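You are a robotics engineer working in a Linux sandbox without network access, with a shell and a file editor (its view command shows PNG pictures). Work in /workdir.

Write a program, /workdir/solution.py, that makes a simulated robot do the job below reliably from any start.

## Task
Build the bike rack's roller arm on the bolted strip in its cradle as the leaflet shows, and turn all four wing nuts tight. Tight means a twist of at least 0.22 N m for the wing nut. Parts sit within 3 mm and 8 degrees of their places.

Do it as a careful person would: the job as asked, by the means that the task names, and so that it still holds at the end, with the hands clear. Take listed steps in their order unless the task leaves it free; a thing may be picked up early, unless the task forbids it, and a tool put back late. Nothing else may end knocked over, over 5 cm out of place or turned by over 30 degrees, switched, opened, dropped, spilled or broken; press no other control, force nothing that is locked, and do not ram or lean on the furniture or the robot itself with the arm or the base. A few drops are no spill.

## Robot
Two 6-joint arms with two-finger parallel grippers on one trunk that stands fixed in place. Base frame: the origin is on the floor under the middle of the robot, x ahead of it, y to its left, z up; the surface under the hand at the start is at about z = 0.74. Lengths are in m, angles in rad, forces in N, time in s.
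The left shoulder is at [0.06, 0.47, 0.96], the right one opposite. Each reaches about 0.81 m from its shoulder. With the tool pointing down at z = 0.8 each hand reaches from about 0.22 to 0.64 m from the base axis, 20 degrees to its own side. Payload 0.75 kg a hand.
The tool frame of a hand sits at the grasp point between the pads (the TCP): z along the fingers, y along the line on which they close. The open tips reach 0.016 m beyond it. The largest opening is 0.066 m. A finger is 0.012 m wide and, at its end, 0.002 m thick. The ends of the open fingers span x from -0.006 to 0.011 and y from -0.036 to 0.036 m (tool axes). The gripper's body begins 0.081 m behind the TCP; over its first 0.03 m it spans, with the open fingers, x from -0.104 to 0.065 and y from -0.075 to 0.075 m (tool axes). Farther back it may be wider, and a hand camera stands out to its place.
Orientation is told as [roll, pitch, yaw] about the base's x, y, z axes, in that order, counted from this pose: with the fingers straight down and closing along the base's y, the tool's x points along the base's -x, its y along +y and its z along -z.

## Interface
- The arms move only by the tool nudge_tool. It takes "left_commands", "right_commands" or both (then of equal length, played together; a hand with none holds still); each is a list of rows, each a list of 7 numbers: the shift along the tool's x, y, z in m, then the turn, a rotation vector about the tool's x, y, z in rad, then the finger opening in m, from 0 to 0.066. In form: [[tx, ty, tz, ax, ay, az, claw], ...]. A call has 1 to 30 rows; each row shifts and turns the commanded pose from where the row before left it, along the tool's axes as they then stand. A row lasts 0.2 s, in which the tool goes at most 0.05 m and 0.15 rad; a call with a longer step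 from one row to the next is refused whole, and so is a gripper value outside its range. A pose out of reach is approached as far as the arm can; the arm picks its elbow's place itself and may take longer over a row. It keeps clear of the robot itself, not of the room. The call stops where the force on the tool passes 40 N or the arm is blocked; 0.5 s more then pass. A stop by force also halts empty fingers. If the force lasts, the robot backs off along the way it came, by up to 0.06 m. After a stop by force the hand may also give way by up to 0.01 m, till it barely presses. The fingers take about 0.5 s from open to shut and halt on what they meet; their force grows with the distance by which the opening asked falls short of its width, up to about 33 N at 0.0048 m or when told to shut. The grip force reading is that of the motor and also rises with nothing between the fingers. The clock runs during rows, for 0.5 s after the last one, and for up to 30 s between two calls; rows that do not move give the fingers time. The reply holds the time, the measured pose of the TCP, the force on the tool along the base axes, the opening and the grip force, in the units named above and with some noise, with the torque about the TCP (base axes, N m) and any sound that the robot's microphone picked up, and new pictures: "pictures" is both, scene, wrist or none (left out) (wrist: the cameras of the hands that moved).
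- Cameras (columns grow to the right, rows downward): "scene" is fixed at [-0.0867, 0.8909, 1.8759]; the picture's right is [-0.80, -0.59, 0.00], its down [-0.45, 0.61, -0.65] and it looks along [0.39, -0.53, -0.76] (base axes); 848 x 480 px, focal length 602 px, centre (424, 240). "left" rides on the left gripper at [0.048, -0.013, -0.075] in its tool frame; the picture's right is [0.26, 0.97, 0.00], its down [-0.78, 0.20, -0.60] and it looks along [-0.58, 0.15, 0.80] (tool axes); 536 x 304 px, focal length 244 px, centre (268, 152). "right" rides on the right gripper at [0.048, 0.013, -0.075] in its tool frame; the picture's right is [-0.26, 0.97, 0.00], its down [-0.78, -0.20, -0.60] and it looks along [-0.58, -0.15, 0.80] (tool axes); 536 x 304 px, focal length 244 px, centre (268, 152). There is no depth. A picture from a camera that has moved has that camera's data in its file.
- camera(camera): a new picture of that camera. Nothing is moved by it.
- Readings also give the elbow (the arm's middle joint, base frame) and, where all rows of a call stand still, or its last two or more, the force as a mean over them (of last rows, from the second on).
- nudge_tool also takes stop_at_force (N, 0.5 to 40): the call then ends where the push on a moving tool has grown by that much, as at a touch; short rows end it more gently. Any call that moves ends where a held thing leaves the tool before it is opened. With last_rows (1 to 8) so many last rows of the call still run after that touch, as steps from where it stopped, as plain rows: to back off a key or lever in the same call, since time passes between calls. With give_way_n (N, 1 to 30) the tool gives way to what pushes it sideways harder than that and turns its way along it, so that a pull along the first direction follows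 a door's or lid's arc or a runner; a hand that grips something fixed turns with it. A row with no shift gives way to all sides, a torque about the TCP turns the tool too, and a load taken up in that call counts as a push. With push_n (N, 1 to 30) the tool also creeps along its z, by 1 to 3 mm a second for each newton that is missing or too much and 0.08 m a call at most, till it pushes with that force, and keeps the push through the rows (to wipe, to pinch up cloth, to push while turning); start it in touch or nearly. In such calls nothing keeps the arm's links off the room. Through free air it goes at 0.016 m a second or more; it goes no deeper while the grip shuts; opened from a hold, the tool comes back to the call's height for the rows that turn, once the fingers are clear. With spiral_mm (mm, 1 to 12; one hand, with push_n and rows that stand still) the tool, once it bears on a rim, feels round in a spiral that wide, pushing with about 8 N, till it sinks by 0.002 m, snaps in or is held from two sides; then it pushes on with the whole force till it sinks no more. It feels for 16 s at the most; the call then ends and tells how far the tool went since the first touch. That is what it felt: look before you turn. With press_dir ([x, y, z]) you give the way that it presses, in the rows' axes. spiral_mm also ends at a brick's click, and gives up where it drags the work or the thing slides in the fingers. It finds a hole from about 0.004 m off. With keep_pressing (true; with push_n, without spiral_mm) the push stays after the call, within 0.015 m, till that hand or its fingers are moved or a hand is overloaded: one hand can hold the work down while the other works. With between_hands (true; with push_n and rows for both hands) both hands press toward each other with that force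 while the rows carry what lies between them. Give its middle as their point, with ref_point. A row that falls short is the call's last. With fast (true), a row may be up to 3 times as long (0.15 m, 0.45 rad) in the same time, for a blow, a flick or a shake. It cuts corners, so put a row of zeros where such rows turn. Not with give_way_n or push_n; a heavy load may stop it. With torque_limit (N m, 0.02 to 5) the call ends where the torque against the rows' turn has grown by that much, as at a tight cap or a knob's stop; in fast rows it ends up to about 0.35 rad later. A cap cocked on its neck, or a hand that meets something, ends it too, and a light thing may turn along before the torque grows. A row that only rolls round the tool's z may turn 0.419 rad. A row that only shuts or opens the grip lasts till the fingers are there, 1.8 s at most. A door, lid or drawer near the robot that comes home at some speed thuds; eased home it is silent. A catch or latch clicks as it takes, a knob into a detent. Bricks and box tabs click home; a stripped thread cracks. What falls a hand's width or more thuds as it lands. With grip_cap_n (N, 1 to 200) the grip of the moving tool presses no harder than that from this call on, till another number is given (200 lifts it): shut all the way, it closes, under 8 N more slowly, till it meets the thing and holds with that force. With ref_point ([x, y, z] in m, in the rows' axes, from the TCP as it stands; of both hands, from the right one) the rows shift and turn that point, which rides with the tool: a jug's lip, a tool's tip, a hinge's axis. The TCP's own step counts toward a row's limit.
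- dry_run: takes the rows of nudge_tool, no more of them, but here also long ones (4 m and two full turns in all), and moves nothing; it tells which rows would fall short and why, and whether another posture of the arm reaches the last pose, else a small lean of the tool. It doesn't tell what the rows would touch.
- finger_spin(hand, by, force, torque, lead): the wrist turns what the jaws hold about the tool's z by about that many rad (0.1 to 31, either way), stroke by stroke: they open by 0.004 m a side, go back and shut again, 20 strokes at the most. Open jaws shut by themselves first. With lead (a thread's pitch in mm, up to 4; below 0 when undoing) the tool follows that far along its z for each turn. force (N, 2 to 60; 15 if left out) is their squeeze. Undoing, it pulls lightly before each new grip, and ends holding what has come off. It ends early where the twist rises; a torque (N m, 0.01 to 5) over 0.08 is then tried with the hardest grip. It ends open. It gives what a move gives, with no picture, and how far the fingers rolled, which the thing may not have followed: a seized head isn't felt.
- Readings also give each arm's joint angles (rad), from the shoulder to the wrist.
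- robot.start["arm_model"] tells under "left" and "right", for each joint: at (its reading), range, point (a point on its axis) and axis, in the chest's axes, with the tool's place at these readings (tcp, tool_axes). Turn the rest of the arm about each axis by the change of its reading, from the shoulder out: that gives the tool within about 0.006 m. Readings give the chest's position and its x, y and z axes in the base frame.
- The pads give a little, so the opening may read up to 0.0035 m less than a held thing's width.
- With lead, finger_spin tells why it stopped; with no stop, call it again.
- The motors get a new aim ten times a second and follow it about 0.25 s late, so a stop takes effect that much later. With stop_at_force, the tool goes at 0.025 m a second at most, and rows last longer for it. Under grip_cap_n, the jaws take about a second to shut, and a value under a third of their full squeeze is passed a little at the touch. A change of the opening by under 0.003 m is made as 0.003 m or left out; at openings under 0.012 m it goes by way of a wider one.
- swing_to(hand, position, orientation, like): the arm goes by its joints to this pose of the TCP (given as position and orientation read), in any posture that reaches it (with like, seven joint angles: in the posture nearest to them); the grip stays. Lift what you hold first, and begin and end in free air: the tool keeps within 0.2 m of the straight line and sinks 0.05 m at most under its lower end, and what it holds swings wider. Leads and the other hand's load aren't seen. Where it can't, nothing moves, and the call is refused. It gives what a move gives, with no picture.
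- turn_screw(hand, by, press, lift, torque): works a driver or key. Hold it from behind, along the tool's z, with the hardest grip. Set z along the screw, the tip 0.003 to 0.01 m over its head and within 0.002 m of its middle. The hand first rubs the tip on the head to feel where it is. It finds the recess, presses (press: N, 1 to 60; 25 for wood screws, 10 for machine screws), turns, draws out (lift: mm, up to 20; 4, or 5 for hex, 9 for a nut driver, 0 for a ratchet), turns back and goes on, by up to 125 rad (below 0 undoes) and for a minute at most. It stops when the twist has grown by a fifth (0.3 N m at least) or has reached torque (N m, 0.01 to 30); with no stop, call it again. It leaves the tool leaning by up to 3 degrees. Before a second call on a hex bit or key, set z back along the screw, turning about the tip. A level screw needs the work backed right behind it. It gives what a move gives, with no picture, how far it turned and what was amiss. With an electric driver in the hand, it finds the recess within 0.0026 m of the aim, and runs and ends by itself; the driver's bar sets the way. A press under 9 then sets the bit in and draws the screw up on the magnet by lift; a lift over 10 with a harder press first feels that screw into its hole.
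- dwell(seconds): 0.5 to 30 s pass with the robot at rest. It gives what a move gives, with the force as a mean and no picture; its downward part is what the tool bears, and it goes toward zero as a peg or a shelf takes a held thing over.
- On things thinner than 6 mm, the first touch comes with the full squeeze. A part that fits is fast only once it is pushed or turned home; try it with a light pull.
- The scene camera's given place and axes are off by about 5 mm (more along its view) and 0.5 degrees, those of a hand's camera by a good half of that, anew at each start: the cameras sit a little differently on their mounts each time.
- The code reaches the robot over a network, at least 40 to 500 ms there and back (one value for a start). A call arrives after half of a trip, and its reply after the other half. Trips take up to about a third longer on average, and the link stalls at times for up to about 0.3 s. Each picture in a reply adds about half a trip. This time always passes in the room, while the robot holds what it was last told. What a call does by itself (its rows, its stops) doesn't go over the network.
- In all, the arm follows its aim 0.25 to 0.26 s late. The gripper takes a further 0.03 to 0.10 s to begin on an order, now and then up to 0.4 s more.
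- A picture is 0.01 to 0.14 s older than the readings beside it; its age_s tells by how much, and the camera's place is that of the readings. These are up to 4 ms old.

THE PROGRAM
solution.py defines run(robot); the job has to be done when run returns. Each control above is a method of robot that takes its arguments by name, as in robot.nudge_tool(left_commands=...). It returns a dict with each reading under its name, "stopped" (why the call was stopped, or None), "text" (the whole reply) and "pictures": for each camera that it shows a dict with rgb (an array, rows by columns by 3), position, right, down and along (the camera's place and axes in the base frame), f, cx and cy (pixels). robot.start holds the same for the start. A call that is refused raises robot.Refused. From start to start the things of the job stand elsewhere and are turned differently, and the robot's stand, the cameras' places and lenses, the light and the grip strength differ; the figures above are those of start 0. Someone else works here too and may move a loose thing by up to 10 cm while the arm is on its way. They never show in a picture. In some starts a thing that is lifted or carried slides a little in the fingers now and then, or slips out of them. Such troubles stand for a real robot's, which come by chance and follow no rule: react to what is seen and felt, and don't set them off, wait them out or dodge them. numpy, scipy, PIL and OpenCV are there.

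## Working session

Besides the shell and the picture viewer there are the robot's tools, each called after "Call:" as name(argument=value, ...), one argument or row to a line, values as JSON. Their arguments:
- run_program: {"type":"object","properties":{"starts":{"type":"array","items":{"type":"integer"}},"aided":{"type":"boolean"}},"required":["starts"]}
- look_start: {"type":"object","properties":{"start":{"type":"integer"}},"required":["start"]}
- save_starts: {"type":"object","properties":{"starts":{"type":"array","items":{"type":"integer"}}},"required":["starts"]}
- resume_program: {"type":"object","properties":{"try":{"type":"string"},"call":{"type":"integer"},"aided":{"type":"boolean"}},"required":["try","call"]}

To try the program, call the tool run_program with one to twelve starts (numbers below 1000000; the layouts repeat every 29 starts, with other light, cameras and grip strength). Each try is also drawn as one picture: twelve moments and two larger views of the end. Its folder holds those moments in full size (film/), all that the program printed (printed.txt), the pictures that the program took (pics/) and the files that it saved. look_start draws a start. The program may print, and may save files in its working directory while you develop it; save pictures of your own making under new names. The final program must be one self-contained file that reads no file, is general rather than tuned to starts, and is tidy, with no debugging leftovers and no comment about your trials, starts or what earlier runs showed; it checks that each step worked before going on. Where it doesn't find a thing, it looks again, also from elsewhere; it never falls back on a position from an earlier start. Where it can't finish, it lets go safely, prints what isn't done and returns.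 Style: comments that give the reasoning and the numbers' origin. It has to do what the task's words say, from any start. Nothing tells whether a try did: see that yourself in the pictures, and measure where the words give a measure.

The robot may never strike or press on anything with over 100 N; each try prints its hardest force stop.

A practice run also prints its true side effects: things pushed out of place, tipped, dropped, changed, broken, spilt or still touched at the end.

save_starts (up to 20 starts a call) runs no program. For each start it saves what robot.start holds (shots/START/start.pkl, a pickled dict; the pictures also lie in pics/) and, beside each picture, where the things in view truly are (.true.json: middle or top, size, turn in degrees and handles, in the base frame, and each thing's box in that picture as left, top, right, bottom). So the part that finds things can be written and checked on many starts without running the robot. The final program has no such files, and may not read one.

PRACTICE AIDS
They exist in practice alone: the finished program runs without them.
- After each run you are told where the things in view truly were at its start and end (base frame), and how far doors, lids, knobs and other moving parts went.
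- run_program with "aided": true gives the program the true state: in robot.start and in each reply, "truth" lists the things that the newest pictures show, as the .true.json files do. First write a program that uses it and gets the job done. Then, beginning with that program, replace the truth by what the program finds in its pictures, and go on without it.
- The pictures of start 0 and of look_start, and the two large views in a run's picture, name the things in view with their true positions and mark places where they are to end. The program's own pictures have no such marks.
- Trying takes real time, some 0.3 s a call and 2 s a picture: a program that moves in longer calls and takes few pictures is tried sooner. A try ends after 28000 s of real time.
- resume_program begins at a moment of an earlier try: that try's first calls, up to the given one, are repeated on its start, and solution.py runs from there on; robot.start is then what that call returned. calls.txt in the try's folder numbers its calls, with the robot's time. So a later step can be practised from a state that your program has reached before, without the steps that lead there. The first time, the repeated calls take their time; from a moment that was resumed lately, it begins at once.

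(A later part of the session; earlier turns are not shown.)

```bash
cd /workdir && cat src/10_find.py src/12_strip.py
```

```text
# ---------------------------------------------------------------- finding things

def evidence(view, kind):
    """How much each pixel looks like this kind of part. The limits are those of the parts' tints against the
    table's in many pictures: nylon and steel are grey, plywood is striped, the roller yellower, the pulley red."""
    if kind is PULLEY:
        return ramp(-view.green, 0.1, 0.25)
    if kind is ROLLER:
        return ramp(view.green, 0.003, 0.022) * ramp(-view.blue, -0.3, -0.18)
    texture = blur(norm(np.dstack(np.gradient(np.log(blur(view.rgb, 0.5).mean(2) + 6)))), 1.5)
    busy = ramp(texture / np.percentile(texture[view.free > 0], 30), 1.9, 4.8)
    if kind is WASHER:
        return ramp(view.light, 0.1, 0.35) * ramp(view.blue, 0.38, 0.5) * ramp(-view.blue, -0.85, -0.75)
    if kind is NUT:
        grey = ramp(view.blue, 0.2, 0.4) * ramp(-view.blue, -0.85, -0.74)
        return np.maximum(busy, ramp(view.light, 0.1, 0.35)) * grey
    return busy * ramp(-view.blue, -0.5, -0.38) * ramp(view.green, -0.08, -0.04)


def interior(kind):
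    """Points that fill a part, short of its faces."""
    points = np.random.default_rng(0).uniform(-1, 1, (6000, 3)) * np.abs(kind.shape.corners).max(0)
    return points[np.min([solid.gap(points) for solid in kind.shape.solids], 0) < -0.0008][:60]


INTERIORS = {kind: interior(kind) for kind in GRASPS}
# The cradle's lettering is white, like a washer or a nut.
LETTERING = [(x, y, 0.76) for x in (-0.037, -0.021) for y in (0.032, 0.107)]
SURE_NUT = 0.64         # a bare bolt with a loose nut against it scores up to 0.6


def nut_score(fit, views):
    """How surely a fit on the top strip shows a nut: mostly 0.65 to 0.9 for a nut, and under 0.5 for the bare bolt."""
    inside = fit.pose.out(INTERIORS[NUT])
    return fit.share + 0.3 * np.mean([sample(evidence(view, NUT).astype(np.float32), view.project(inside)).mean()
                                      for view in views])


def end_in_hole(view, nut):
    """How plainly (up to 1) a bolt's end shows in the hole of a nut with this pose. On the thread's start, that is
    a steel disc of 3.1 mm radius, 1 to 3 mm down, with a dark gap round it. None if the view is too flat to tell."""
    mouth, ring = nut @ Pose(NUT_MOUTH), heading(np.arange(32) * np.pi / 16)
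    eye, steps = mouth.into(view.camera.p), np.linspace(-0.0012, 0.0012, 9)
    if angle_between(eye, UP) > 0.9:
        return None
    middles = np.array([(x, y, z) for x in steps for y in steps for z in (-0.003, -0.0015) if np.hypot(x, y) < 0.00121])
    rings = middles[:, None] + np.multiply.outer([0.0025, 0.0037], ring)[:, None]
    seen = (norm((rings - rings[..., 2:] / eye[2] * eye)[..., :2]) < 0.0042).all(0)
    (disc, gap), top = (np.log(sample(view.smooth, view.project(mouth.out(points))) + 0.03)
                        for points in (rings, 0.006 * ring))
    plain = (np.clip((disc - gap).mean(-1) / 0.3, -1, 1) * seen).sum(1) / np.maximum(seen.sum(1), 10)
    best = plain.argmax()
    disc, gap = (seen[best] @ colours[best] / max(seen[best].sum(), 1) - np.median(top, 0) for colours in (disc, gap))
    # Wood that shows through an empty hole is redder than the nut's own top, and the wall round it is no darker.
    return plain[best] * (disc[0] - disc[2] < 0.08 and gap.mean() < 0)


def usual_turns(kind):
    """The axes with which a part is mostly met."""
    if kind is NUT:
        # Upright or on its head; on a wing's edge; on the side of its hub and one wing;
        # on its hub and both wing tips, also over an edge.
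        return [yaw @ about(1, tilt) for yaw in YAWS[:6] for tilt in (0, np.pi)] + [
            yaw @ about(1, tilt) @ about(2, roll) for yaw in YAWS
            for tilt, roll in ((0.8, np.pi / 2), (np.pi / 2, -0.33), (np.pi / 2, 0.33), (2.04, 0), (2.4, 0))]
    # On its end; on its side or rim; leaning on a peg or on an edge.
    leaning = [yaw @ about(1, 0.35) for yaw in YAWS[::2] if kind in (SHORT, PULLEY, WASHER)]
    return [YAWS[0]] + [yaw @ about(0, np.pi / 2) for yaw in YAWS[:6]] + leaning


# Against a peg or across an edge, a nut may lie in any way.
ODD_TURNS = [yaw @ about(1, tilt) @ about(2, roll)
             for tilt in (0.45, 0.95, 1.5, 2.1, 2.7) for roll in (-0.8, 0, 0.8, np.pi / 2) for yaw in YAWS]


class Search:
    """Finds loose parts in some views: first by their colours, where all views agree, then by their edges.
    It covers the table and the boards or, with `raised`, the shelves."""

    def __init__(self, world, views, raised=False):
        self.world, self.views, self.raised = world, views, raised
        self.evidence = {}      # by view and kind, made as it is needed
        fixed = [body for body in world.bodies() if body not in world.boards + world.loose]
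        self.work = [world.top_strip, world.bolted] + sum(world.stacks, [])
        self.open, self.unlike = {}, dict.fromkeys(views, 1)
        for view in views:
            covered = np.any([view.covers(body) for body in fixed], 0)
            # The boards' own edges and pegs would pass for parts.
            plates, pegs = (np.any([view.outline(board.pose.out(solid.corners)) for board in world.boards
                                    for solid in board.shape.solids[which]], 0) for which in (slice(1), slice(1, None)))
            doubtful = (grown(plates, 3) & grown(~plates, 3)) | grown(pegs, 1)
            self.open[view] = view.free * ~grown(covered, 3) * np.where(doubtful, 0.1, 1).astype(np.float32)
            for shelf, solid in world.shelves() if raised else ():
                self.open_shelf(view, shelf, solid, fixed)
            self.open[view] = packed(self.open[view] * ~view.outline(world.cradle.pose.out(LETTERING)))

    def open_shelf(self, view, shelf, solid, fixed):
        """Adds the bare top of a shelf to what a view shows. There, only what differs from the shelf counts."""
        corners = shelf.pose.out(solid.corners)
        top = corners[:, 2].max()
        face = view.outline(corners[corners[:, 2] > corners[:, 2].mean()]) & (view.free > 0)
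        points = view.at_height(np.argwhere(face)[:, ::-1], top + 0.001)
        face[face] = ~np.any([body.hides(view.camera.p, points) for body in fixed], 0)
        face = ~grown(~face, 3)
        self.open[view][face] = 1
        tints = np.dstack([2 * view.blue, view.light])
        own = blur(tints * face[..., None], 30) / (blur(face, 30)[..., None] + 1e-6)
        self.unlike[view] = np.where(face, ramp(blur(norm(tints - own), 1), 0.15, 0.4), self.unlike[view])

    def agreement(self, kind, points, views):
        """The mean evidence for points; near views count most, and what few views see counts less."""
        total = weights = 0
        for view in views:
            if (view, kind) not in self.evidence:
                self.evidence[view, kind] = packed(evidence(view, kind) * self.unlike[view])
            uv = view.project(points)
            weight = sample(self.open[view], uv) * np.minimum((0.33 / norm(points - view.camera.p)) ** 3, 1.5)
            total, weights = total + weight * sample(self.evidence[view, kind], uv), weights + weight
        return total / (weights + 0.15)

    def spots(self, kind, middle, reach):
        """Places that may hold such a part, the likeliest first."""
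        step = 0.004
        cells = np.dstack(np.meshgrid(*[np.arange(-r, r, step) for r in reach], 0.0, indexing="ij")) + [*middle[:2], 0]
        floor = self.world.floor(cells + UP) if self.raised else (TABLE + BOARD_TOP) / 2
        cells[..., 2] = floor + (0.0085 if kind is NUT else 0.0125 if kind.length < 0.02 else 0.0175)
        score = self.agreement(kind, cells, self.views) * (self.world.on_shelf(cells) if self.raised else 1)
        score = blur(score, 0.2 * kind.width / step)
        # The table begins 0.25 m in front of the cradle; what lies on the floor beyond it is of no account.
        score[self.world.cradle.pose.into(cells)[..., 0] < -0.235] = 0
        peaks = (score > 0.2) & (score >= cv2.dilate(score, np.ones((7, 7), np.uint8)))
        return cells[peaks][np.argsort(-score[peaks])]

    def nearest(self, point, count=5):
        """The nearest views that show a place well or, failing two of those, at all."""
        shown = {view: sample(self.open[view], view.project(point + 0.01 * CORNERS)).mean() for view in self.views}
        least = 0.5 if sum(share > 0.5 for share in shown.values()) > 1 else 0.2
        return sorted((view for view in self.views if shown[view] > least),
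                      key=lambda view: norm(view.camera.p - point))[:count]

    def judge(self, kind, fit, views):
        """From 0 to 1: edges along the contour, the right colour inside, and resting on something."""
        colour = self.agreement(kind, fit.pose.out(INTERIORS[kind]), views).mean()
        skin = fit.pose.out(kind.skin)
        under = (skin[:, 2] - self.world.floor(skin)).min()
        resting_well = 1 - 0.5 * ramp(-under, 0.002, 0.008) - 0.5 * ramp(under, 0.009, 0.02)
        return fit.share * ramp(colour, 0.15, 0.65) ** 0.5 * resting_well

    def best_of(self, kind, poses, views, others, tilt):
        """The part that best explains the views, from these first guesses; `tilt` tells how unsure they are."""
        steps = np.linspace(-1, 1, 9) * 0.45 * kind.shape.radius
        shifts = np.array([[x, y, 0] for x in steps for y in steps])
        starts = []
        for pose in poses:
            fill = self.agreement(kind, pose.out(INTERIORS[kind][:40]) + shifts[:, None], views).mean(1)
            # Standing up is the commonest pose, and the one that shows the least of a nut.
            starts.append((fill.max() + 0.2 * (pose.z[2] > 0.99), pose.shifted(shifts[fill.argmax()])))
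        starts.sort(key=lambda start: -start[0])
        # What is mostly hidden would fit too easily.
        whole = min(len(kind.shape.contour(poses[0].into(views[0].camera.p))), 160)
        score = lambda fit: self.judge(kind, fit, views) * min(fit.count / (0.8 * whole), 1)
        unsure = [slide(0.004), slide(0.017 * tilt, [UP]), twist(0.16), twist(tilt, np.eye(3)[:2])]
        fits = [Fit(Part(kind, pose), views, unsure, others, 1000, 1) for _, pose in starts[:30 if kind is NUT else 7]]
        fits = [Fit(Part(kind, fit.pose), views, [0.6 * way for way in unsure], others, 500, 2)
                for fit in sorted(fits, key=score)[-4:]]
        best = max(fits, key=score)
        part = Part(kind, best.pose)
        part.score, part.views = score(best), views
        return part

    def part_at(self, kind, spot, others):
        """The part of this kind that best explains the views round a spot."""
        views, foot = self.nearest(spot), np.r_[spot[:2], self.world.floor(spot)]
        if not views:
            return None
        others = [other for other in [*others, *self.work]
                  if any(other.hides(view.camera.p, spot + 0.04 * CORNERS).any() for view in views)
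                  or norm(other.pose.p - spot) < 0.1]
        poses = [resting(kind, foot, turned) for turned in usual_turns(kind)]
        poses += [poses[0].shifted(COLLAR * UP)] * (kind in (WASHER, PULLEY))           # on a peg's collar
        part = self.best_of(kind, poses, views, others, 0.12)
        if kind is NUT and 0.2 < part.score < 0.5 and not self.raised:
            poses = [resting(kind, foot * [1, 1, 0] + (TABLE + 0.003) * UP, turned) for turned in ODD_TURNS]
            odd = self.best_of(kind, poses, views, others, 0.2)
            part = odd if odd.score > part.score + 0.08 else part
        return part

    def parts(self, wanted, middle, reach, known=()):
        """Up to the wanted number of each kind. Those that are easiest to tell come first;
        each then hides what is behind it."""
        found = []
        for kinds in ((PULLEY,), (WASHER,), (ROLLER, LONG, SHORT), (NUT,)):
            taken, rivals, self.evidence = list(known) + found, [], {}
            for kind in filter(wanted.get, kinds):
                spots = [spot for spot in self.spots(kind, middle, reach)
                         if all(part.gap(spot[None], 1)[0] > 0.003 for part in taken)]
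                rivals += [self.part_at(kind, spot, taken) for spot in spots[:2 * wanted[kind] + 4]]
            for part in sorted(filter(None, rivals), key=lambda part: -part.score):
                inside = part.pose.out(INTERIORS[part.kind])
                apart = all((other.gap(inside, 1) < 0).mean() < 0.1 and norm(other.pose.p - part.pose.p) > 0.015
                            for other in list(known) + found)
                if part.score > 0.3 and apart and sum(other.kind is part.kind for other in found) < wanted[part.kind]:
                    found.append(part)
        return found


def find_leaflet(world, views):
    """The leaflet's stand, from its white face against the table in front of it and beside it."""
    white = [blur(ramp(view.light, 0.1, 0.35) * ramp(view.blue, 0.3, 0.45), 2) for view in views]
    face = [[0.52 * h, y, TABLE + h] for h in (0.012, 0.05, 0.1) for y in np.linspace(-0.2, 0.2, 7)]
    ground = [[-0.012, y, TABLE] for y in np.linspace(-0.2, 0.2, 7)]
    ground += [[0.52 * h, y, TABLE + h] for h in (0.012, 0.05, 0.1) for y in (-0.225, 0.225)]

    def contrast(places):
        points = Pose(places * [1, 1, 0], about(2, places[:, 2])).out(face + ground)
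        total = weights = 0
        for view, image in zip(views, white):
            uv = view.project(points)
            total, weights = total + sample(image * view.free, uv), weights + sample(view.free, uv)
        mean = total / (weights + 0.3)
        return mean[:, :len(face)].mean(1) - mean[:, len(face):].mean(1)

    place = world.bench.places[CRADLE] + [0.25, 0, 0]
    for span in ([0.15, 0.4, 0.45], [0.03, 0.05, 0.1]):
        places = place + lattice(*[np.linspace(-s, s, 17) for s in span])
        score = contrast(places)
        place = places[score.argmax()]
    if score.max() < 0.25:
        raise Trouble("the leaflet is not to be seen")
    return Body(LEAFLET_SHAPE, Pose(place * [1, 1, 0], about(2, place[2])))


def look_pose(arm, target, facing, distance, tilt, lowest=0.925):
    """A tool pose that shows a point clear of the fingers, which is 19 degrees from the middle of the picture.
    The tool leans outward as far as its reach needs; unless told otherwise, it stays above the bolts."""
    ray = arm.mount.R @ unit([0, -0.336, 1])
    outward = np.cross(unit((target - arm.shoulder) * [1, 1, 0]), UP)
    for lean in np.arange(0, 0.7, 0.05):
        tool = turn(lean * outward) @ about(2, facing) @ about(1, -tilt) @ TOOL_DOWN
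        pose = Pose(target - tool @ (distance * ray + arm.mount.p), tool)
        if arm.room(pose) > 0.02 and pose.p[2] > lowest:
            return pose
    return None


# Viewpoints of the left arm (the right one's are mirrored): x, y, and the hand's facing and tilt. While nothing is
# known, they are the tool's places, higher than the leaflet; their many wrist poses tell the wrist's offsets apart.
FIRST_LOOKS = ((0.3, 0.22, 0, 0), (0.42, 0.22, 0, 0), (0.46, 0.42, 0, 0.2),
               (0.33, 0.48, -0.9, 0), (0.45, 0.45, -1.57, 0), (0.4, 0.2, 1.2, 0))
# The closer looks aim at points of a peg board and of one half of the cradle, counted from the cradle's middle.
CLOSER_LOOKS = ((-0.165, 0.39, 0, 0), (-0.025, 0.39, 0, 0), (0.115, 0.39, 0, 0),
                (0.05, 0.48, -1.5, 0), (-0.05, 0.27, -1.5, 0), (-0.1, 0.36, 1.0, 0.2),
                (0.02, 0.22, 0, -0.15), (0.03, 0.16, -0.8, 0.1), (0.02, 0.03, -0.4, 0.2))


def survey(arms, offset):
    """Calibrates both arms on the fixtures, and gives the world with the views that were taken of it.
    `offset` shifts all viewpoints sideways."""
    bench, views = Bench(arms), []

    def visit(arm, poses):
        taken = []
        for pose in filter(None, poses):
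            arm.swing(pose.shifted([0, offset * arm.sign, 0]))
            taken.append(look(arm))
        arm.swing(parking(arm))
        return taken

    for arm in arms:
        arm.error = np.zeros(len(ERROR_SIZE))
        arm.swing(parking(arm))
    for arm in arms:
        own = visit(arm, [Pose((x, arm.sign * y, 1.05), about(2, arm.sign * facing) @ about(1, -tilt) @ TOOL_DOWN)
                          for x, y, facing, tilt in FIRST_LOOKS])
        bench.mounts[arm] = fit_mount(arm, own)
        bench.rough_wrist(arm, own)
        views += own
    bench.rough_azimuths(views)
    bench.locate(views)
    bench.adjust(views, (10, 6, 3, 2))
    for arm in arms:
        middle = np.r_[bench.places[CRADLE, :2], 0.755]
        views += visit(arm, [look_pose(arm, middle + (x, arm.sign * y, 0), arm.sign * facing, 0.29, tilt)
                             for x, y, facing, tilt in CLOSER_LOOKS])
    bench.adjust(views, (5, 3, 2))
    # The long edges have brought both arms into one frame.
    # Only now can the strips' ends be trusted, one seen by each arm.
    bench.locate(views)
    bench.ends = True
    if not any(bench.adjust(views, (10, 6, 3, 2)) > 0.8 and bench.ends_fit(views) for _ in range(3)):
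        raise Trouble("the pictures do not agree on where the fixtures are")
    world = World(arms, bench)
    world.others.append(find_leaflet(world, views))
    return world, views


# ---------------------------------------------------------------- the top strip

STRIP_OPENING = STRIP[0] + 0.018


def strip_end(strip, index):
    return strip @ Pose((0, BOLT_Y[index], 0))


def strip_grasp(world, arm, index, places, limit, carried=True):
    """The best hold on one end of the top strip at all these places and, if it is to be carried, on the bolts: its
    cost, and the tool's pose in that end's axes. The fingers close across the width, near the hole. They may lean along
    the strip; leaning across it, they hold it by two edges, which friction allows."""
    spots = (-0.014, 0.004, 0.024, 0.045, 0.07, 0.1) if carried else np.arange(0.04, 0.25, 0.04)
    inward, along, across, flip = lattice(spots, np.radians(np.arange(-50, 51, 10)),
                                          np.radians(np.arange(-15, 16, 5)), (-1, 1)).T
    turned = about(1, across) @ about(0, along) @ about(2, flip * np.pi / 2) @ TOOL_DOWN
    grasps = Pose(np.outer(inward, (0, -arm.sign, 0)) - apply(turned, [PAD_X, 0, 0.008]), turned)
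    lying = [strip_end(place, index) @ grasps for place in places]
    built = world.bolt(index).shifted((BUILT_TOP - STRIP[2] / 2 - BOLT_TOP) * UP) @ grasps if carried else lying[-1]
    # The camera should look steeply down at the hole, and have it well inside its picture.
    camera = grasps @ arm.mount
    hole = camera.inv().p
    cost = (np.maximum(reach_cost(arm, lying[0], 0.01), reach_cost(arm, lying[-1], 0.14)) + reach_cost(arm, built, 0.05)
            + 0.5 * along ** 2 + 12 * across ** 2 + np.where(arm.room(backed(lying[0], APPROACH)) > 0, 0, NO_WAY))
    if carried:
        cost += (6 * np.abs(inward - 0.01) + 3 * np.maximum(angle_between(camera.p, UP) - 0.5, 0)
                 + 5 * np.maximum(np.abs(hole[:, 1] / hole[:, 2]) - 0.45, 0))
    best = (limit, None)
    for k in np.argsort(cost):
        if cost[k] >= best[0]:
            break
        gap = 0.01
        for poses in (lying[-1][k].shifted(np.arange(0, 0.15, 0.02)[:, None] * UP),
                      backed(lying[0][k], [0.02, APPROACH]),
                      lying[0][k].toward(lying[-1][k], np.linspace(0, 1, 6)),
                      built[k].shifted(np.arange(0, 0.05, 0.02)[:, None] * UP)):
            if gap > 0.003:
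                gap = min(gap, world.clearance(arm, poses, STRIP_OPENING, but=[world.top_strip]).min())
        if gap > 0.003 and cost[k] + 150 * (0.01 - gap) < best[0]:
            best = (cost[k] + 150 * (0.01 - gap), grasps[k])
    return best if best[1] else (NO_WAY, None)


def strip_hands(world):
    """Both arms, each with its end of the top strip; first the one that is nearer to it."""
    return sorted(zip(world.arms, STRIP_ENDS),
                  key=lambda own: norm(own[0].shoulder - strip_end(world.top_strip.pose, own[1]).p))


def plan_strip(world):
    """For both hands in their order: the arm, its end and its grasp (None if there is no way); and the place at which
    the second hand takes hold. Where the strip lies far out and to one side, the nearer hand first slides it over its
    rest toward the other."""
    here, best = world.top_strip.pose, (NO_WAY, None, None)
    first, second = strip_hands(world)
    skin = STRIP_SHAPE.solids[0].skin(0.008)
    # The rest's blocks are 0.135 m from its middle and 0.044 m wide, so they still carry the strip after these moves.
    places, askew = [(0, here)], turn_vector(here.R)[2]
    places += [(0.5 + 3 * far, here.shifted([-0.005, -first[0].sign * far, 0]).turned(-share * askew * UP))
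               for far in (0, 0.03, 0.06, 0.09, 0.12) for share in (0, 1)]
    obstacles = world.bodies([world.top_strip, world.rest])
    for cost, place in places:
        if place is not here and min(body.gap(place.out(skin), 0.01).min() for body in obstacles) < 0.004:
            continue
        far, far_grasp = strip_grasp(world, *second, [place], best[0] - cost - 0.2)
        if far_grasp:
            near, near_grasp = strip_grasp(world, *first, [here, place], best[0] - cost - far)
            if near_grasp:
                best = (cost + far + near, [(*first, near_grasp), (*second, far_grasp)], place)
    dbg("strip plan", cost=best[0], was=here, now=best[2], turned=[np.r_[1e3 * g.p[1], np.degrees(Rotation.from_matrix(g.R @ TOOL_DOWN).as_euler("zxy"))] for _, _, g in best[1] or ()])
    return best[1:]


class StripFitter(Fitter):
    """The top strip goes over all four bolts at once, so it takes both hands."""

    def __init__(self, world):
        super().__init__(world)
        self.way_back = {}      # for each hand, the poses through which it has lifted the strip

    def take_end(self, arm, index, grasp):
        """Closes a hand on its end of the top strip."""
        world, hands = self.world, Hands(arm)
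        end = Body(strip_shape(BOLT_Y[index], max(0.16, 2 * abs(grasp.p[1]))), strip_end(world.top_strip.pose, index))
        hands.grip(OPEN)
        world.go(arm, backed(end.pose @ grasp, APPROACH))
        fit = Fit(end, [look(arm)], [slide(0.005), slide(0.001, [UP]), twist(0.015)], sum(world.stacks, []))
        dbg("strip end", share=fit.share, count=fit.count, was=end.pose, now=fit.pose)
        if fit.share < 0.4:
            raise Trouble("the top strip is not where it was")
        tool = fit.pose @ grasp
        hands.grip(STRIP_OPENING)
        hands.creep([tool], tool.z)
        hands.grip(0)
        dbg("closed", width=arm.width, off=tool.into(arm.pose.p))
        if not -0.005 < arm.width - STRIP[0] < 0.004:
            raise Trouble(f"the fingers closed to {arm.width:.4f} m on the top strip")
        arm.held = Part(STRIP_ENDS[index], arm.pose.inv() @ fit.pose)

    def slide_strip(self, arm, index, grasp, place):
        Hands(arm).line([strip_end(place, index).shifted(0.002 * UP) @ grasp], 0.008)
        self.world.top_strip.pose = place

    def straighten_strip(self):
        """Lays the strip straight over the middle of its rest. An end that lies against the cradle leaves no room
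        for a finger, so one hand does that from farther in, and lets go again."""
        world = self.world
        place = Pose((*world.rest.pose.p[:2], world.top_strip.pose.p[2]), world.bolted.pose.R)
        for arm, index in strip_hands(world):
            grasp = strip_grasp(world, arm, index, [world.top_strip.pose, place], NO_WAY, carried=False)[1]
            if grasp:
                self.make_way(arm)
                self.take_end(arm, index, grasp)
                self.slide_strip(arm, index, grasp, place)
                self.release_strip([arm])
                world.top_strip.pose = self.find_strip(place, world.bolted.pose)[0]
                return

    def take_strip(self):
        world = self.world
        self.way_back = {}
        holds, place = plan_strip(world)
        if not holds:
            self.straighten_strip()
            holds, place = plan_strip(world)
        if not holds:
            raise Trouble("the hands can't reach both ends of the top strip")
        for arm, index, grasp in holds:
            self.take_end(arm, index, grasp)
            if place is not world.top_strip.pose:
                self.slide_strip(arm, index, grasp, place)
        hands = Hands(*world.arms)
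        # The arms reach higher the nearer they come, so the last 20 mm are gained on the way to the bolts.
        level = (BOLT_TIP + STRIP[2] / 2 - place.p[2]) * UP
        shifts = np.array([0 * UP, 0.015 * UP, level,
                           level + 0.02 * UP + (world.bolted.pose.p - place.p) * [0.4, 0, 0]])
        self.way_back = {arm: arm.pose.shifted(shifts) for arm in world.arms}
        for k in (1, 2, 3):
            hands.line([way[k] for way in self.way_back.values()], 0.008 if k == 1 else 0.015)

    def release_strip(self, arms):
        """Opens these hands and lifts them clear."""
        for arm in arms:
            arm.held = None
        Hands(*arms).grip(STRIP_OPENING)
        for arm in arms:
            self.rise(arm, max(arm.pose.p[2] + 0.02, self.world.top_strip.pose.p[2] + 0.04))
            Hands(arm).grip(OPEN)

    def lay_back(self):
        """After trouble, puts the top strip back on its rest with the hands that still have it."""
        world = self.world
        ways = {arm: way for arm, way in self.way_back.items() if arm.holds()}
        for arm in world.arms:
            if arm not in ways:
                self.release_strip([arm])
        if ways:
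            hands, ways = Hands(*ways), list(ways.values())
            away = norm((hands.poses[0].p - ways[0].p[0])[:2]) > 0.02
            if away:
                hands.line([Pose((*pose.p[:2], way.p[3, 2]), pose.R) for pose, way in zip(hands.poses, ways)], 0.008)
            for k in (3, 2, 1) if away else (1,):
                hands.line([way[k] for way in ways], 0.015)
            hands.lower(0.017)
            self.release_strip(hands.arms)

    def set_strip(self):
        """Takes the top strip from its rest and lowers it over the bolts."""
        world, hands = self.world, Hands(*self.world.arms)
        for attempt in range(5):
            try:
                if attempt:
                    self.lay_back()
                    world.top_strip.pose = self.find_strip(world.top_strip.pose, world.bolted.pose)[0]
                if self.cradle_lost:
                    self.find_cradle()
                self.take_strip()
                bolts, depth = self.thread(hands, list(STRIP_ENDS),
                                           [world.bolted.pose.R @ arm.held.pose.R.T for arm in world.arms])
                short = hands.lower(BOLT_TIP - depth - BUILT_TOP + STRIP[2])
                dbg("lowered", off=short)
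                if short.max() > 0.008:
                    raise Trouble("the top strip jams on the bolts")
                break
            except Trouble as trouble:
                print(f"Trying again: {trouble}.")
                dbg("trouble", str(trouble))
        else:
            raise Trouble("the top strip could not be set on the bolts")
        world.top_strip.pose = world.bolted.pose.shifted((BUILT_TOP - STRIP[2] / 2) * UP)
        world.strip_on = True
        self.release_strip(world.arms)
        for arm, index, bolt in zip(world.arms, STRIP_ENDS, bolts):
            self.check_strip(arm, index, bolt)

    def check_strip(self, arm, index, bolt):
        """The top strip is down if its end shows at the right height, with the bolt standing out of it."""
        def is_down(view):
            fit = self.fit_site(index, view, bolt, 0.002)
            dbg("strip down", share=fit.share, was=bolt, now=fit.pose)
            return fit.share > 0.35 and fit.pose.p[2] < bolt.p[2] + 0.0045

        sights = [(bolt.p, facing * arm.sign, 0.15) for facing in (0, -1.2)]
        if not is_down(look(arm)) and not any(map(is_down, self.tour(arm, sights, 0.15))):
            raise Trouble("the top strip does not lie on the spacers")
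```

```bash
cd /workdir && cat src/09_plan.py
```

```text
# ---------------------------------------------------------------- choosing grasps

PAD_X = 0.003           # the middle of the fingertips, along the tool's x
NO_WAY = np.inf         # the cost of what can't be done
PUT_DOWN = 1.2          # the cost of putting a part down on the way; a grasp without any drawback costs 0
RESCUE = 4.5            # the cost of pinching a nut by one wing, which takes two more moves
DRAG = 8.0              # the cost of dragging a part to where it can be taken
WING_WIDTH = 0.01
YAWS = about(2, np.arange(12) * np.pi / 6)


def opening_for(width):
    return min(width + 0.012, OPEN)


def lean_of(poses):
    return angle_between(poses.z, -UP)


def pad_margin(points):
    """How far inside a fingertip's outline points of the tool's axes lie."""
    x, back = points[..., 0], 0.0157 - points[..., 2]
    return np.min([back, 0.008 + 0.2 * back - x, x + 0.0016 + 0.36 * back], 0)


def wing_cost(grasps):
    """The more of both wing tips the pads cover, the firmer a nut sits in them."""
    tips = [[x, way * 0.0193, z] for way in (1, -1) for x in (-0.001, 0.001) for z in np.linspace(0.002, 0.008, 5)]
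    covered = ramp(pad_margin(grasps.inv().out(tips)), -0.0005, 0.002).reshape(-1, 2, 10).mean(2).min(1)
    return np.where(covered > 0.3, 2 * (1 - covered) ** 2 + 0.5 * np.abs(grasps.R[:, 0, 1]), NO_WAY)


def reach_cost(arm, poses, rise):
    """What it costs an arm to work at these poses and to rise from them:
    nothing while its joints are well inside their limits."""
    low, high = (arm.inverse(poses.shifted(height * UP)) - arm.error[:6] for height in (0, rise))
    room = np.minimum(joint_room(low), joint_room(high) + 0.08)
    smooth = np.abs(high - low)[..., 3] < 0.9
    return np.where((room > 0.02) & smooth, 4 * np.maximum(0.22 - room, 0), NO_WAY)


def table_cost(arm, tools):
    """The same for poses near the table, where upright fingers that close level are best."""
    cost = reach_cost(arm, tools, 0.1) + 0.8 * lean_of(tools) ** 2 + 2 * tools.R[..., 2, 1] ** 2
    return np.where(arm.room(backed(tools, 0.045)) > 0, cost, NO_WAY)


def resting(kind, foot, turned):
    """The pose of a part with these axes that touches a level surface, its middle over a point of it."""
    return Pose(foot - (kind.shape.corners @ turned[2]).min() * UP, turned)


def any_stop(world, arm, kind, grasp):
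    """A pose on the free table for a part in this grasp, with the fingers about upright. None if there is none."""
    turned = TOOL_DOWN @ grasp.R.T
    if kind is NUT and turned[2, 2] < -0.8:     # on its head: leaning, so that it falls onto its side
        turned = turn(0.5 * np.sign(turned[2, 0] + 1e-9) * turned[:, 1]) @ turned
    elif kind is NUT:       # on its foot, if a lean of the hand gets it there
        leaning = about(1, np.linspace(-0.7, 0.7, 9)) @ turned
        turned = leaning[leaning[:, 2, 2].argmax()] if leaning[:, 2, 2].max() > 0.85 else turned
    else:                   # on its end or on its side, whichever is nearer
        z = turned[:, 2]
        turned = axes(z * ([0, 0, 1] if abs(z[2]) > 0.6 else [1, 1, 0]), turned[:, 1])
    stops = [resting(kind, foot, about(2, yaw) @ turned)
             for foot in world.free_spots(0.05) for yaw in np.arange(8) * np.pi / 4]
    # A lying nut is taken from its wings' side, so these should point sideways, to the nearer shoulder.
    cost = np.array([table_cost(arm, stop @ grasp) + abs(norm(stop.p - arm.shoulder) - 0.47)
                     - (kind is NUT) * stop.z[1] * np.sign(stop.p[1]) for stop in stops])
    opening = opening_for(kind.width)
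    for k in np.argsort(cost)[:(cost < NO_WAY).sum()]:
        tool = world.on_floor(stops[k] @ grasp, opening)[0]
        if world.clearance(arm, tool.shifted(0.01 * UP)[None], opening)[0] > 0.004:
            return stops[k]
    return None


class Grasps:
    """All ways to hold a kind of part, as tool poses in the part's axes. The fingers always close across the
    hole's axis, so that the hole stays free; a nut is held by its wing tips. A `style` is a lean of the fingers
    against that axis with a place of the pads on the part. Turns of the part multiply each style."""

    def __init__(self, kind):
        end = kind.length / 2
        # A hold: the height on the part, the place on the pads (the tool's x and z) that meets it there, and a cost.
        if kind is NUT:
            holds = [(0.005, PAD_X + x, z, 0.0) for x in (-0.0025, 0, 0.0025) for z in (0.0125, 0.0095, 0.0065)]
        elif end < 0.01:
            holds = [(0.0, PAD_X, 0.0135, 0.3), (0.0, PAD_X, 0.0105, 0.0)]
        else:
            upper = max(end - 0.014, 0.003)
            holds = [(upper, PAD_X, 0.002, 0.0), (upper, PAD_X, 0.008, 0.15),
                     (upper, PAD_X, 0.012, 0.7), (end - 0.008, PAD_X, 0.008, 0.35)]
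        leans = np.radians(np.arange(-120, 121, 7.5))
        lean, height, x, z, cost = np.array([(lean, *hold) for lean in leans for hold in holds]).T
        tool = about(1, -lean) @ TOOL_DOWN
        self.styles = Pose(height[:, None] * UP - apply(tool, np.c_[x, 0 * x, z]), tool)
        if kind is NUT:     # lying on one wing, a nut is askew by 18 degrees; friction holds it so
            turns = about(2, np.add.outer([0, np.pi], [-0.3, -0.15, 0, 0.15, 0.3]).ravel())
        else:
            turns = about(2, np.linspace(0, 2 * np.pi, 8 if kind.sides == 8 else 36, endpoint=False))
            turns = np.vstack([turns, about(0, np.pi) @ turns])
        self.style, which = (index.ravel() for index in np.indices((len(lean), len(turns))))
        self.turn = turns[which]
        self.poses = Pose(np.zeros(3), self.turn) @ self.styles[self.style]
        self.cost = cost[self.style]


GRASPS = {kind: Grasps(kind) for kind in (WASHER, ROLLER, PULLEY, SHORT, LONG, NUT)}


class Move:
    """A part with the arm that takes it, the grasp (the tool's pose in the part's axes), the width that the fingers
    close on (0: they drag it), and the pose at which it is put down (None: on the bolt)."""

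    def __init__(self, cost, part=None, arm=None, grasp=None, width=None, stop=None):
        self.cost, self.part, self.arm, self.grasp, self.width, self.stop = cost, part, arm, grasp, width, stop


class Planner:
    """Weighs the ways to get a part of one kind from where it lies onto a bolt."""

    def __init__(self, world, kind, index):
        self.world, self.kind, self.index, self.grasps = world, kind, index, GRASPS[kind]
        self.style_cost = functools.cache(lambda arm, style: self.setting(arm, self.grasps.styles[style], 4)[0])
        self.least_cost = functools.cache(lambda arm: self.hovers(arm, self.grasps.styles[:, None])[1].min(1))

    def options(self, arm, pose):
        """The grasps that an arm can reach on a part lying at this pose:
        their numbers, the tool's poses, and a first cost."""
        index = np.flatnonzero(self.grasps.poses.z @ pose.R[2] < -0.5)
        tools, short = self.world.on_floor(pose @ self.grasps.poses[index], opening_for(self.kind.width))
        hold = wing_cost(pose.inv() @ tools) if self.kind is NUT else 300 * short
        cost = table_cost(arm, tools) + self.grasps.cost[index] + hold
        good = (cost < NO_WAY) & (short < (0.004 if self.kind is NUT else 0.003))
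        return index[good], tools[good], cost[good]

    @staticmethod
    def doubt(part, count):
        """Random costs for so many grasps on a part that has been missed before,
        so that the same one isn't tried for ever."""
        return np.random.default_rng(int(10 * part.failures)).uniform(0, min(int(part.failures), 2), count)

    def hovers(self, arm, grasp):
        """The tool poses that hold the part over the bolt, all round it, with a first cost for each."""
        bolt = self.world.bolt(self.index).p
        tools = Pose((*bolt[:2], BOLT_TIP + self.kind.length / 2), about(2, np.arange(48) * np.pi / 24)) @ grasp
        # The camera has to look down at the strip to tell where the bolt is.
        # A nut needs the best of views, as it sits on the tip only.
        sight = (tools.R @ arm.mount.z)[..., 2]
        cost = reach_cost(arm, tools.shifted(-0.008 * UP), 0.045)
        cost += 0.35 * lean_of(tools) ** 2 + 4 * np.maximum(sight + 0.35, 0)
        return tools, np.where((self.kind is NUT) & (lean_of(tools) > 0.7), NO_WAY, cost)

    def setting(self, arm, grasp, tries=8):
        """The best way to set the part, held by this grasp, on the bolt: its cost, the tool's axes, and the height
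        to which the part's underside can be lowered."""
        world, kind = self.world, self.kind
        seat = world.seat(self.index, kind)
        tools, cost = self.hovers(arm, grasp)
        drops = np.linspace(0, BOLT_TIP - seat, int((BOLT_TIP - seat) / 0.007) + 2)
        best = (NO_WAY, None, None)
        for k in np.argsort(cost)[:2 * tries:2]:
            if cost[k] >= best[0]:
                break
            down = tools[k].shifted(-drops[:, None] * UP)
            gap = np.minimum(world.clearance(arm, down, opening_for(kind.width)),
                             world.clearance(arm, down, kind.width))
            free = np.logical_and.accumulate((gap > 0.003) & (arm.room(down) > 0)).sum()
            if free and drops[free - 1] >= min(0.018, drops[-1]):
                fall = drops[-1] - drops[free - 1]
                total = cost[k] + 15 * max(fall - 0.02, 0)
                if total < best[0]:
                    best = (total, tools.R[k], seat + fall)
        return best

    def crowding(self, arm, part, tools, width):
        """The cost of what stands near the hand at these poses on a part, and on its way to them."""
        world, wide = self.world, opening_for(width)
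        cost = np.where(world.clearance(arm, tools, wide, but=[part]) > -0.0005, 0.0, NO_WAY)
        # The fingertips may touch the table. With the hand 4 mm higher, what is left near it stands beside it.
        lifted = tools.shifted(0.004 * UP)
        gap = np.full(len(cost), 0.01)
        for poses, opening, but in ((lifted, wide, []), (lifted, width, [part]), (backed(lifted, 0.015), wide, []),
                                    (backed(lifted, 0.04), wide, []), (lifted.shifted(0.02 * UP), wide, [part])):
            live = np.flatnonzero((cost < NO_WAY) & (gap > 0.0012))
            if len(live):
                gap[live] = np.minimum(gap[live], world.clearance(arm, poses[live], opening, but=but))
        return np.where(gap > 0.0012, cost + 250 * np.maximum(0.004 - gap, 0), NO_WAY)

    def direct(self, arm, part, limit):
        """The cheapest grasp on a part that also sets it on the bolt. The dear checks are made in order of promise."""
        index, tools, cost = self.options(arm, part.pose)
        style, cost = self.grasps.style[index], cost + self.doubt(part, len(cost))
        bound = cost + self.least_cost(arm)[style]
        order, best = np.argsort(bound), Move(limit)
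        for first in range(0, min(len(order), 800), 20):
            batch = order[first:first + 20]
            batch = batch[bound[batch] < best.cost]
            if len(batch) == 0:
                break
            for k, crowded in zip(batch, self.crowding(arm, part, tools[batch], self.kind.width)):
                if bound[k] + crowded < best.cost and cost[k] + crowded + self.style_cost(arm, style[k]) < best.cost:
                    best = Move(cost[k] + crowded + self.style_cost(arm, style[k]),
                                part, arm, part.pose.inv() @ tools[k], self.kind.width)
        return best

    def onward(self, pose):
        """A first cost of taking the part from this pose to the bolt."""
        options = [(arm, *self.options(arm, pose)) for arm in self.world.arms]
        return min((cost + self.least_cost(arm)[self.grasps.style[index]]).min(initial=NO_WAY)
                   for arm, index, _, cost in options)

    def stops(self):
        """Poses on the free table at which a part can be put down, with the cost of going on from there."""
        kind, stops = self.kind, []
        for foot in self.world.free_spots(kind.shape.radius * 0.6 + 0.035):
            if kind is NUT:
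                # A nut's weight is so low that it falls onto its foot from a tilt of up to 45 degrees.
                onward = min(self.onward(resting(kind, foot, yaw)) for yaw in YAWS[:6:2])
                stops += [(onward + extra, resting(kind, foot, yaw @ about(1, tilt)))
                          for yaw in YAWS for tilt, extra in ((0, 0), (0.25, 0.05), (0.45, 0.3), (0.6, 0.9))]
            else:
                turns = [YAWS[0]] + [yaw @ about(0, np.pi / 2) for yaw in YAWS[:6] if kind.length > kind.width]
                stops += [(self.onward(pose), pose) for pose in (resting(kind, foot, turned) for turned in turns)]
        return sorted(stops, key=lambda stop: stop[0])

    def detour(self, arm, part, limit):
        """The cheapest move of a part to a place on the table from which the job goes on well."""
        kind, grasps, best = self.kind, self.grasps, Move(limit)
        index, tools, cost = self.options(arm, part.pose)
        cost += self.doubt(part, len(cost))
        few = np.argsort(cost)[:500]
        if len(few) == 0:
            return best
        cost[few] += self.crowding(arm, part, tools[few], kind.width)
        # Only the style matters for putting down, so the cheapest grasp of each will do.
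        pick, pick_cost = np.zeros(len(grasps.styles.p), int), np.full(len(grasps.styles.p), NO_WAY)
        for k in few[np.argsort(-cost[few])]:
            pick[grasps.style[index[k]]], pick_cost[grasps.style[index[k]]] = k, cost[k] + PUT_DOWN
        for onward, pose in self.stops:
            if onward + pick_cost.min() >= best.cost:
                break
            down, down_tools, down_cost = self.options(arm, pose)
            # Putting down needs less care than taking, so it counts half.
            total = onward + pick_cost[grasps.style[down]] + 0.5 * down_cost
            batch = np.argsort(total)[:12]
            batch = batch[total[batch] < best.cost]
            if len(batch):
                crowded = self.crowding(arm, Part(kind, pose), down_tools[batch].shifted(0.002 * UP), kind.width)
                total = total[batch] + 0.5 * crowded
                if total.min() < best.cost:
                    put = down[batch[total.argmin()]]
                    take = pick[grasps.style[put]]
                    best = Move(total.min(), part, arm, part.pose.inv() @ tools[take], kind.width,
                                pose @ Pose(R=grasps.turn[put] @ grasps.turn[index[take]].T))
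        return best

    def rescue(self, arm, nut, limit):
        """A nut that lies against a peg or a board's edge can't be taken by its wing tips. It is pinched across
        one wing and laid on the free table. (Its hub is no good for that: a finger would wedge between the wings.)"""
        world, best = self.world, Move(limit)
        leans = np.radians(np.arange(-40, 41, 10))
        for way in (1, -1) if self.kind is NUT else ():
            point, along = nut.pose.out((0, way * 0.0133, 0.0012)), nut.pose.R @ (0, way * 0.56, 0.83)
            level = axes(-UP, np.outer([1, -1], np.cross(UP, along)))
            turns = (level[:, None, None] @ about(1, leans)[:, None] @ about(0, leans[2:-2])).reshape(-1, 3, 3)
            pads = [[PAD_X + x, 0, z] for x in (-0.002, 0, 0.002) for z in (0.01, 0.013)]
            tools = Pose(np.vstack([point - apply(turns, pad) for pad in pads]), np.vstack([turns] * len(pads)))
            tools = world.on_floor(tools, opening_for(WING_WIDTH))[0]
            margin = pad_margin(tools.inv().out([point])[:, 0])
            cost = RESCUE + table_cost(arm, tools) + 250 * np.maximum(0.004 - margin, 0)
            few = np.argsort(cost)[:120]
            cost = cost[few] + self.crowding(arm, nut, tools[few], WING_WIDTH) + self.doubt(nut, len(few))
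            if cost.min() < best.cost:
                best = Move(cost.min(), nut, arm, nut.pose.inv() @ tools[few[cost.argmin()]], WING_WIDTH)
        if best.part:
            best.stop = any_stop(world, arm, NUT, best.grasp)
        return best if best.stop else Move(limit)

    def drag(self, arm, part, limit):
        """A part that is hemmed in or too far off for any grasp is drawn 4 cm under the shut fingertips,
        to where it has more room."""
        world, corners, ways = self.world, part.pose.out(self.kind.shape.corners), heading(np.arange(12) * np.pi / 6)
        leans = turn(np.vstack([0 * UP] + [lean * ways for lean in (0.2, 0.4, 0.6, 0.8, 1.0)]))
        turns = (leans[:, None] @ axes(-UP, ways)).reshape(-1, 3, 3)
        tools = Pose(np.r_[part.pose.p[:2], corners[:, 2].max()] - apply(turns, (PAD_X, 0, 0.015)), turns)
        tools = tools[table_cost(arm, tools) < NO_WAY]
        best = Move(limit)
        if len(tools.p):
            tools = tools[np.minimum(world.clearance(arm, backed(tools, 0.04), opening_for(0)),
                                     world.clearance(arm, tools, 0, but=[part])) > 0.002]
        for way, doubt in zip(ways, self.doubt(part, len(ways))) if len(tools.p) else ():
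            steps = np.linspace(0, 0.04, 5)[:, None] * way
            room = np.array([min(body.gap(corners + step + 0.001 * UP, 0.04).min() for body in world.bodies([part]))
                             for step in steps])
            # Ways that end with more room, come nearer to the shoulder and carry on from the last drag cost less.
            cost = (DRAG + table_cost(arm, tools) + table_cost(arm, tools.shifted(steps[-1])) + doubt
                    + 40 * (0.04 - room[-1]) + 4 + dot(way, unit(part.pose.p - arm.shoulder) - 3 * part.dragged))
            for k in np.argsort(cost)[:20] if room.min() > min(room[0], 0.002) - 0.001 else ():
                if cost[k] < best.cost and world.clearance(arm, tools[k].shifted(steps), 0, but=[part]).min() > 0.002:
                    best = Move(cost[k], part, arm, part.pose.inv() @ tools[k], 0, part.pose.shifted(steps[-1]))
        return best

    def plan(self, parts):
        """Chooses one of these parts, an arm and a grasp. If no arm can bring it to the bolt well in one go,
        it also chooses a pose on the table at which the part is to be put down first."""
        best = Move(NO_WAY)
        for way, least in ((self.direct, 0), (self.detour, PUT_DOWN), (self.rescue, RESCUE), (self.drag, DRAG)):
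            for part, arm in sorted(((part, arm) for part in parts for arm in self.world.arms),
                                    key=lambda pair: norm(pair[0].pose.p - pair[1].shoulder)):
                # A part that has dropped onto the work is in the way there, and goes first.
                extra = part.failures + (1.5 * part.stops if least else 0) - 3 * self.world.on_shelf(part.pose.p)
                if best.cost > least + extra:
                    move = way(arm, part, best.cost - extra)
                    if move.part:
                        best, move.cost = move, move.cost + extra
        return best
```

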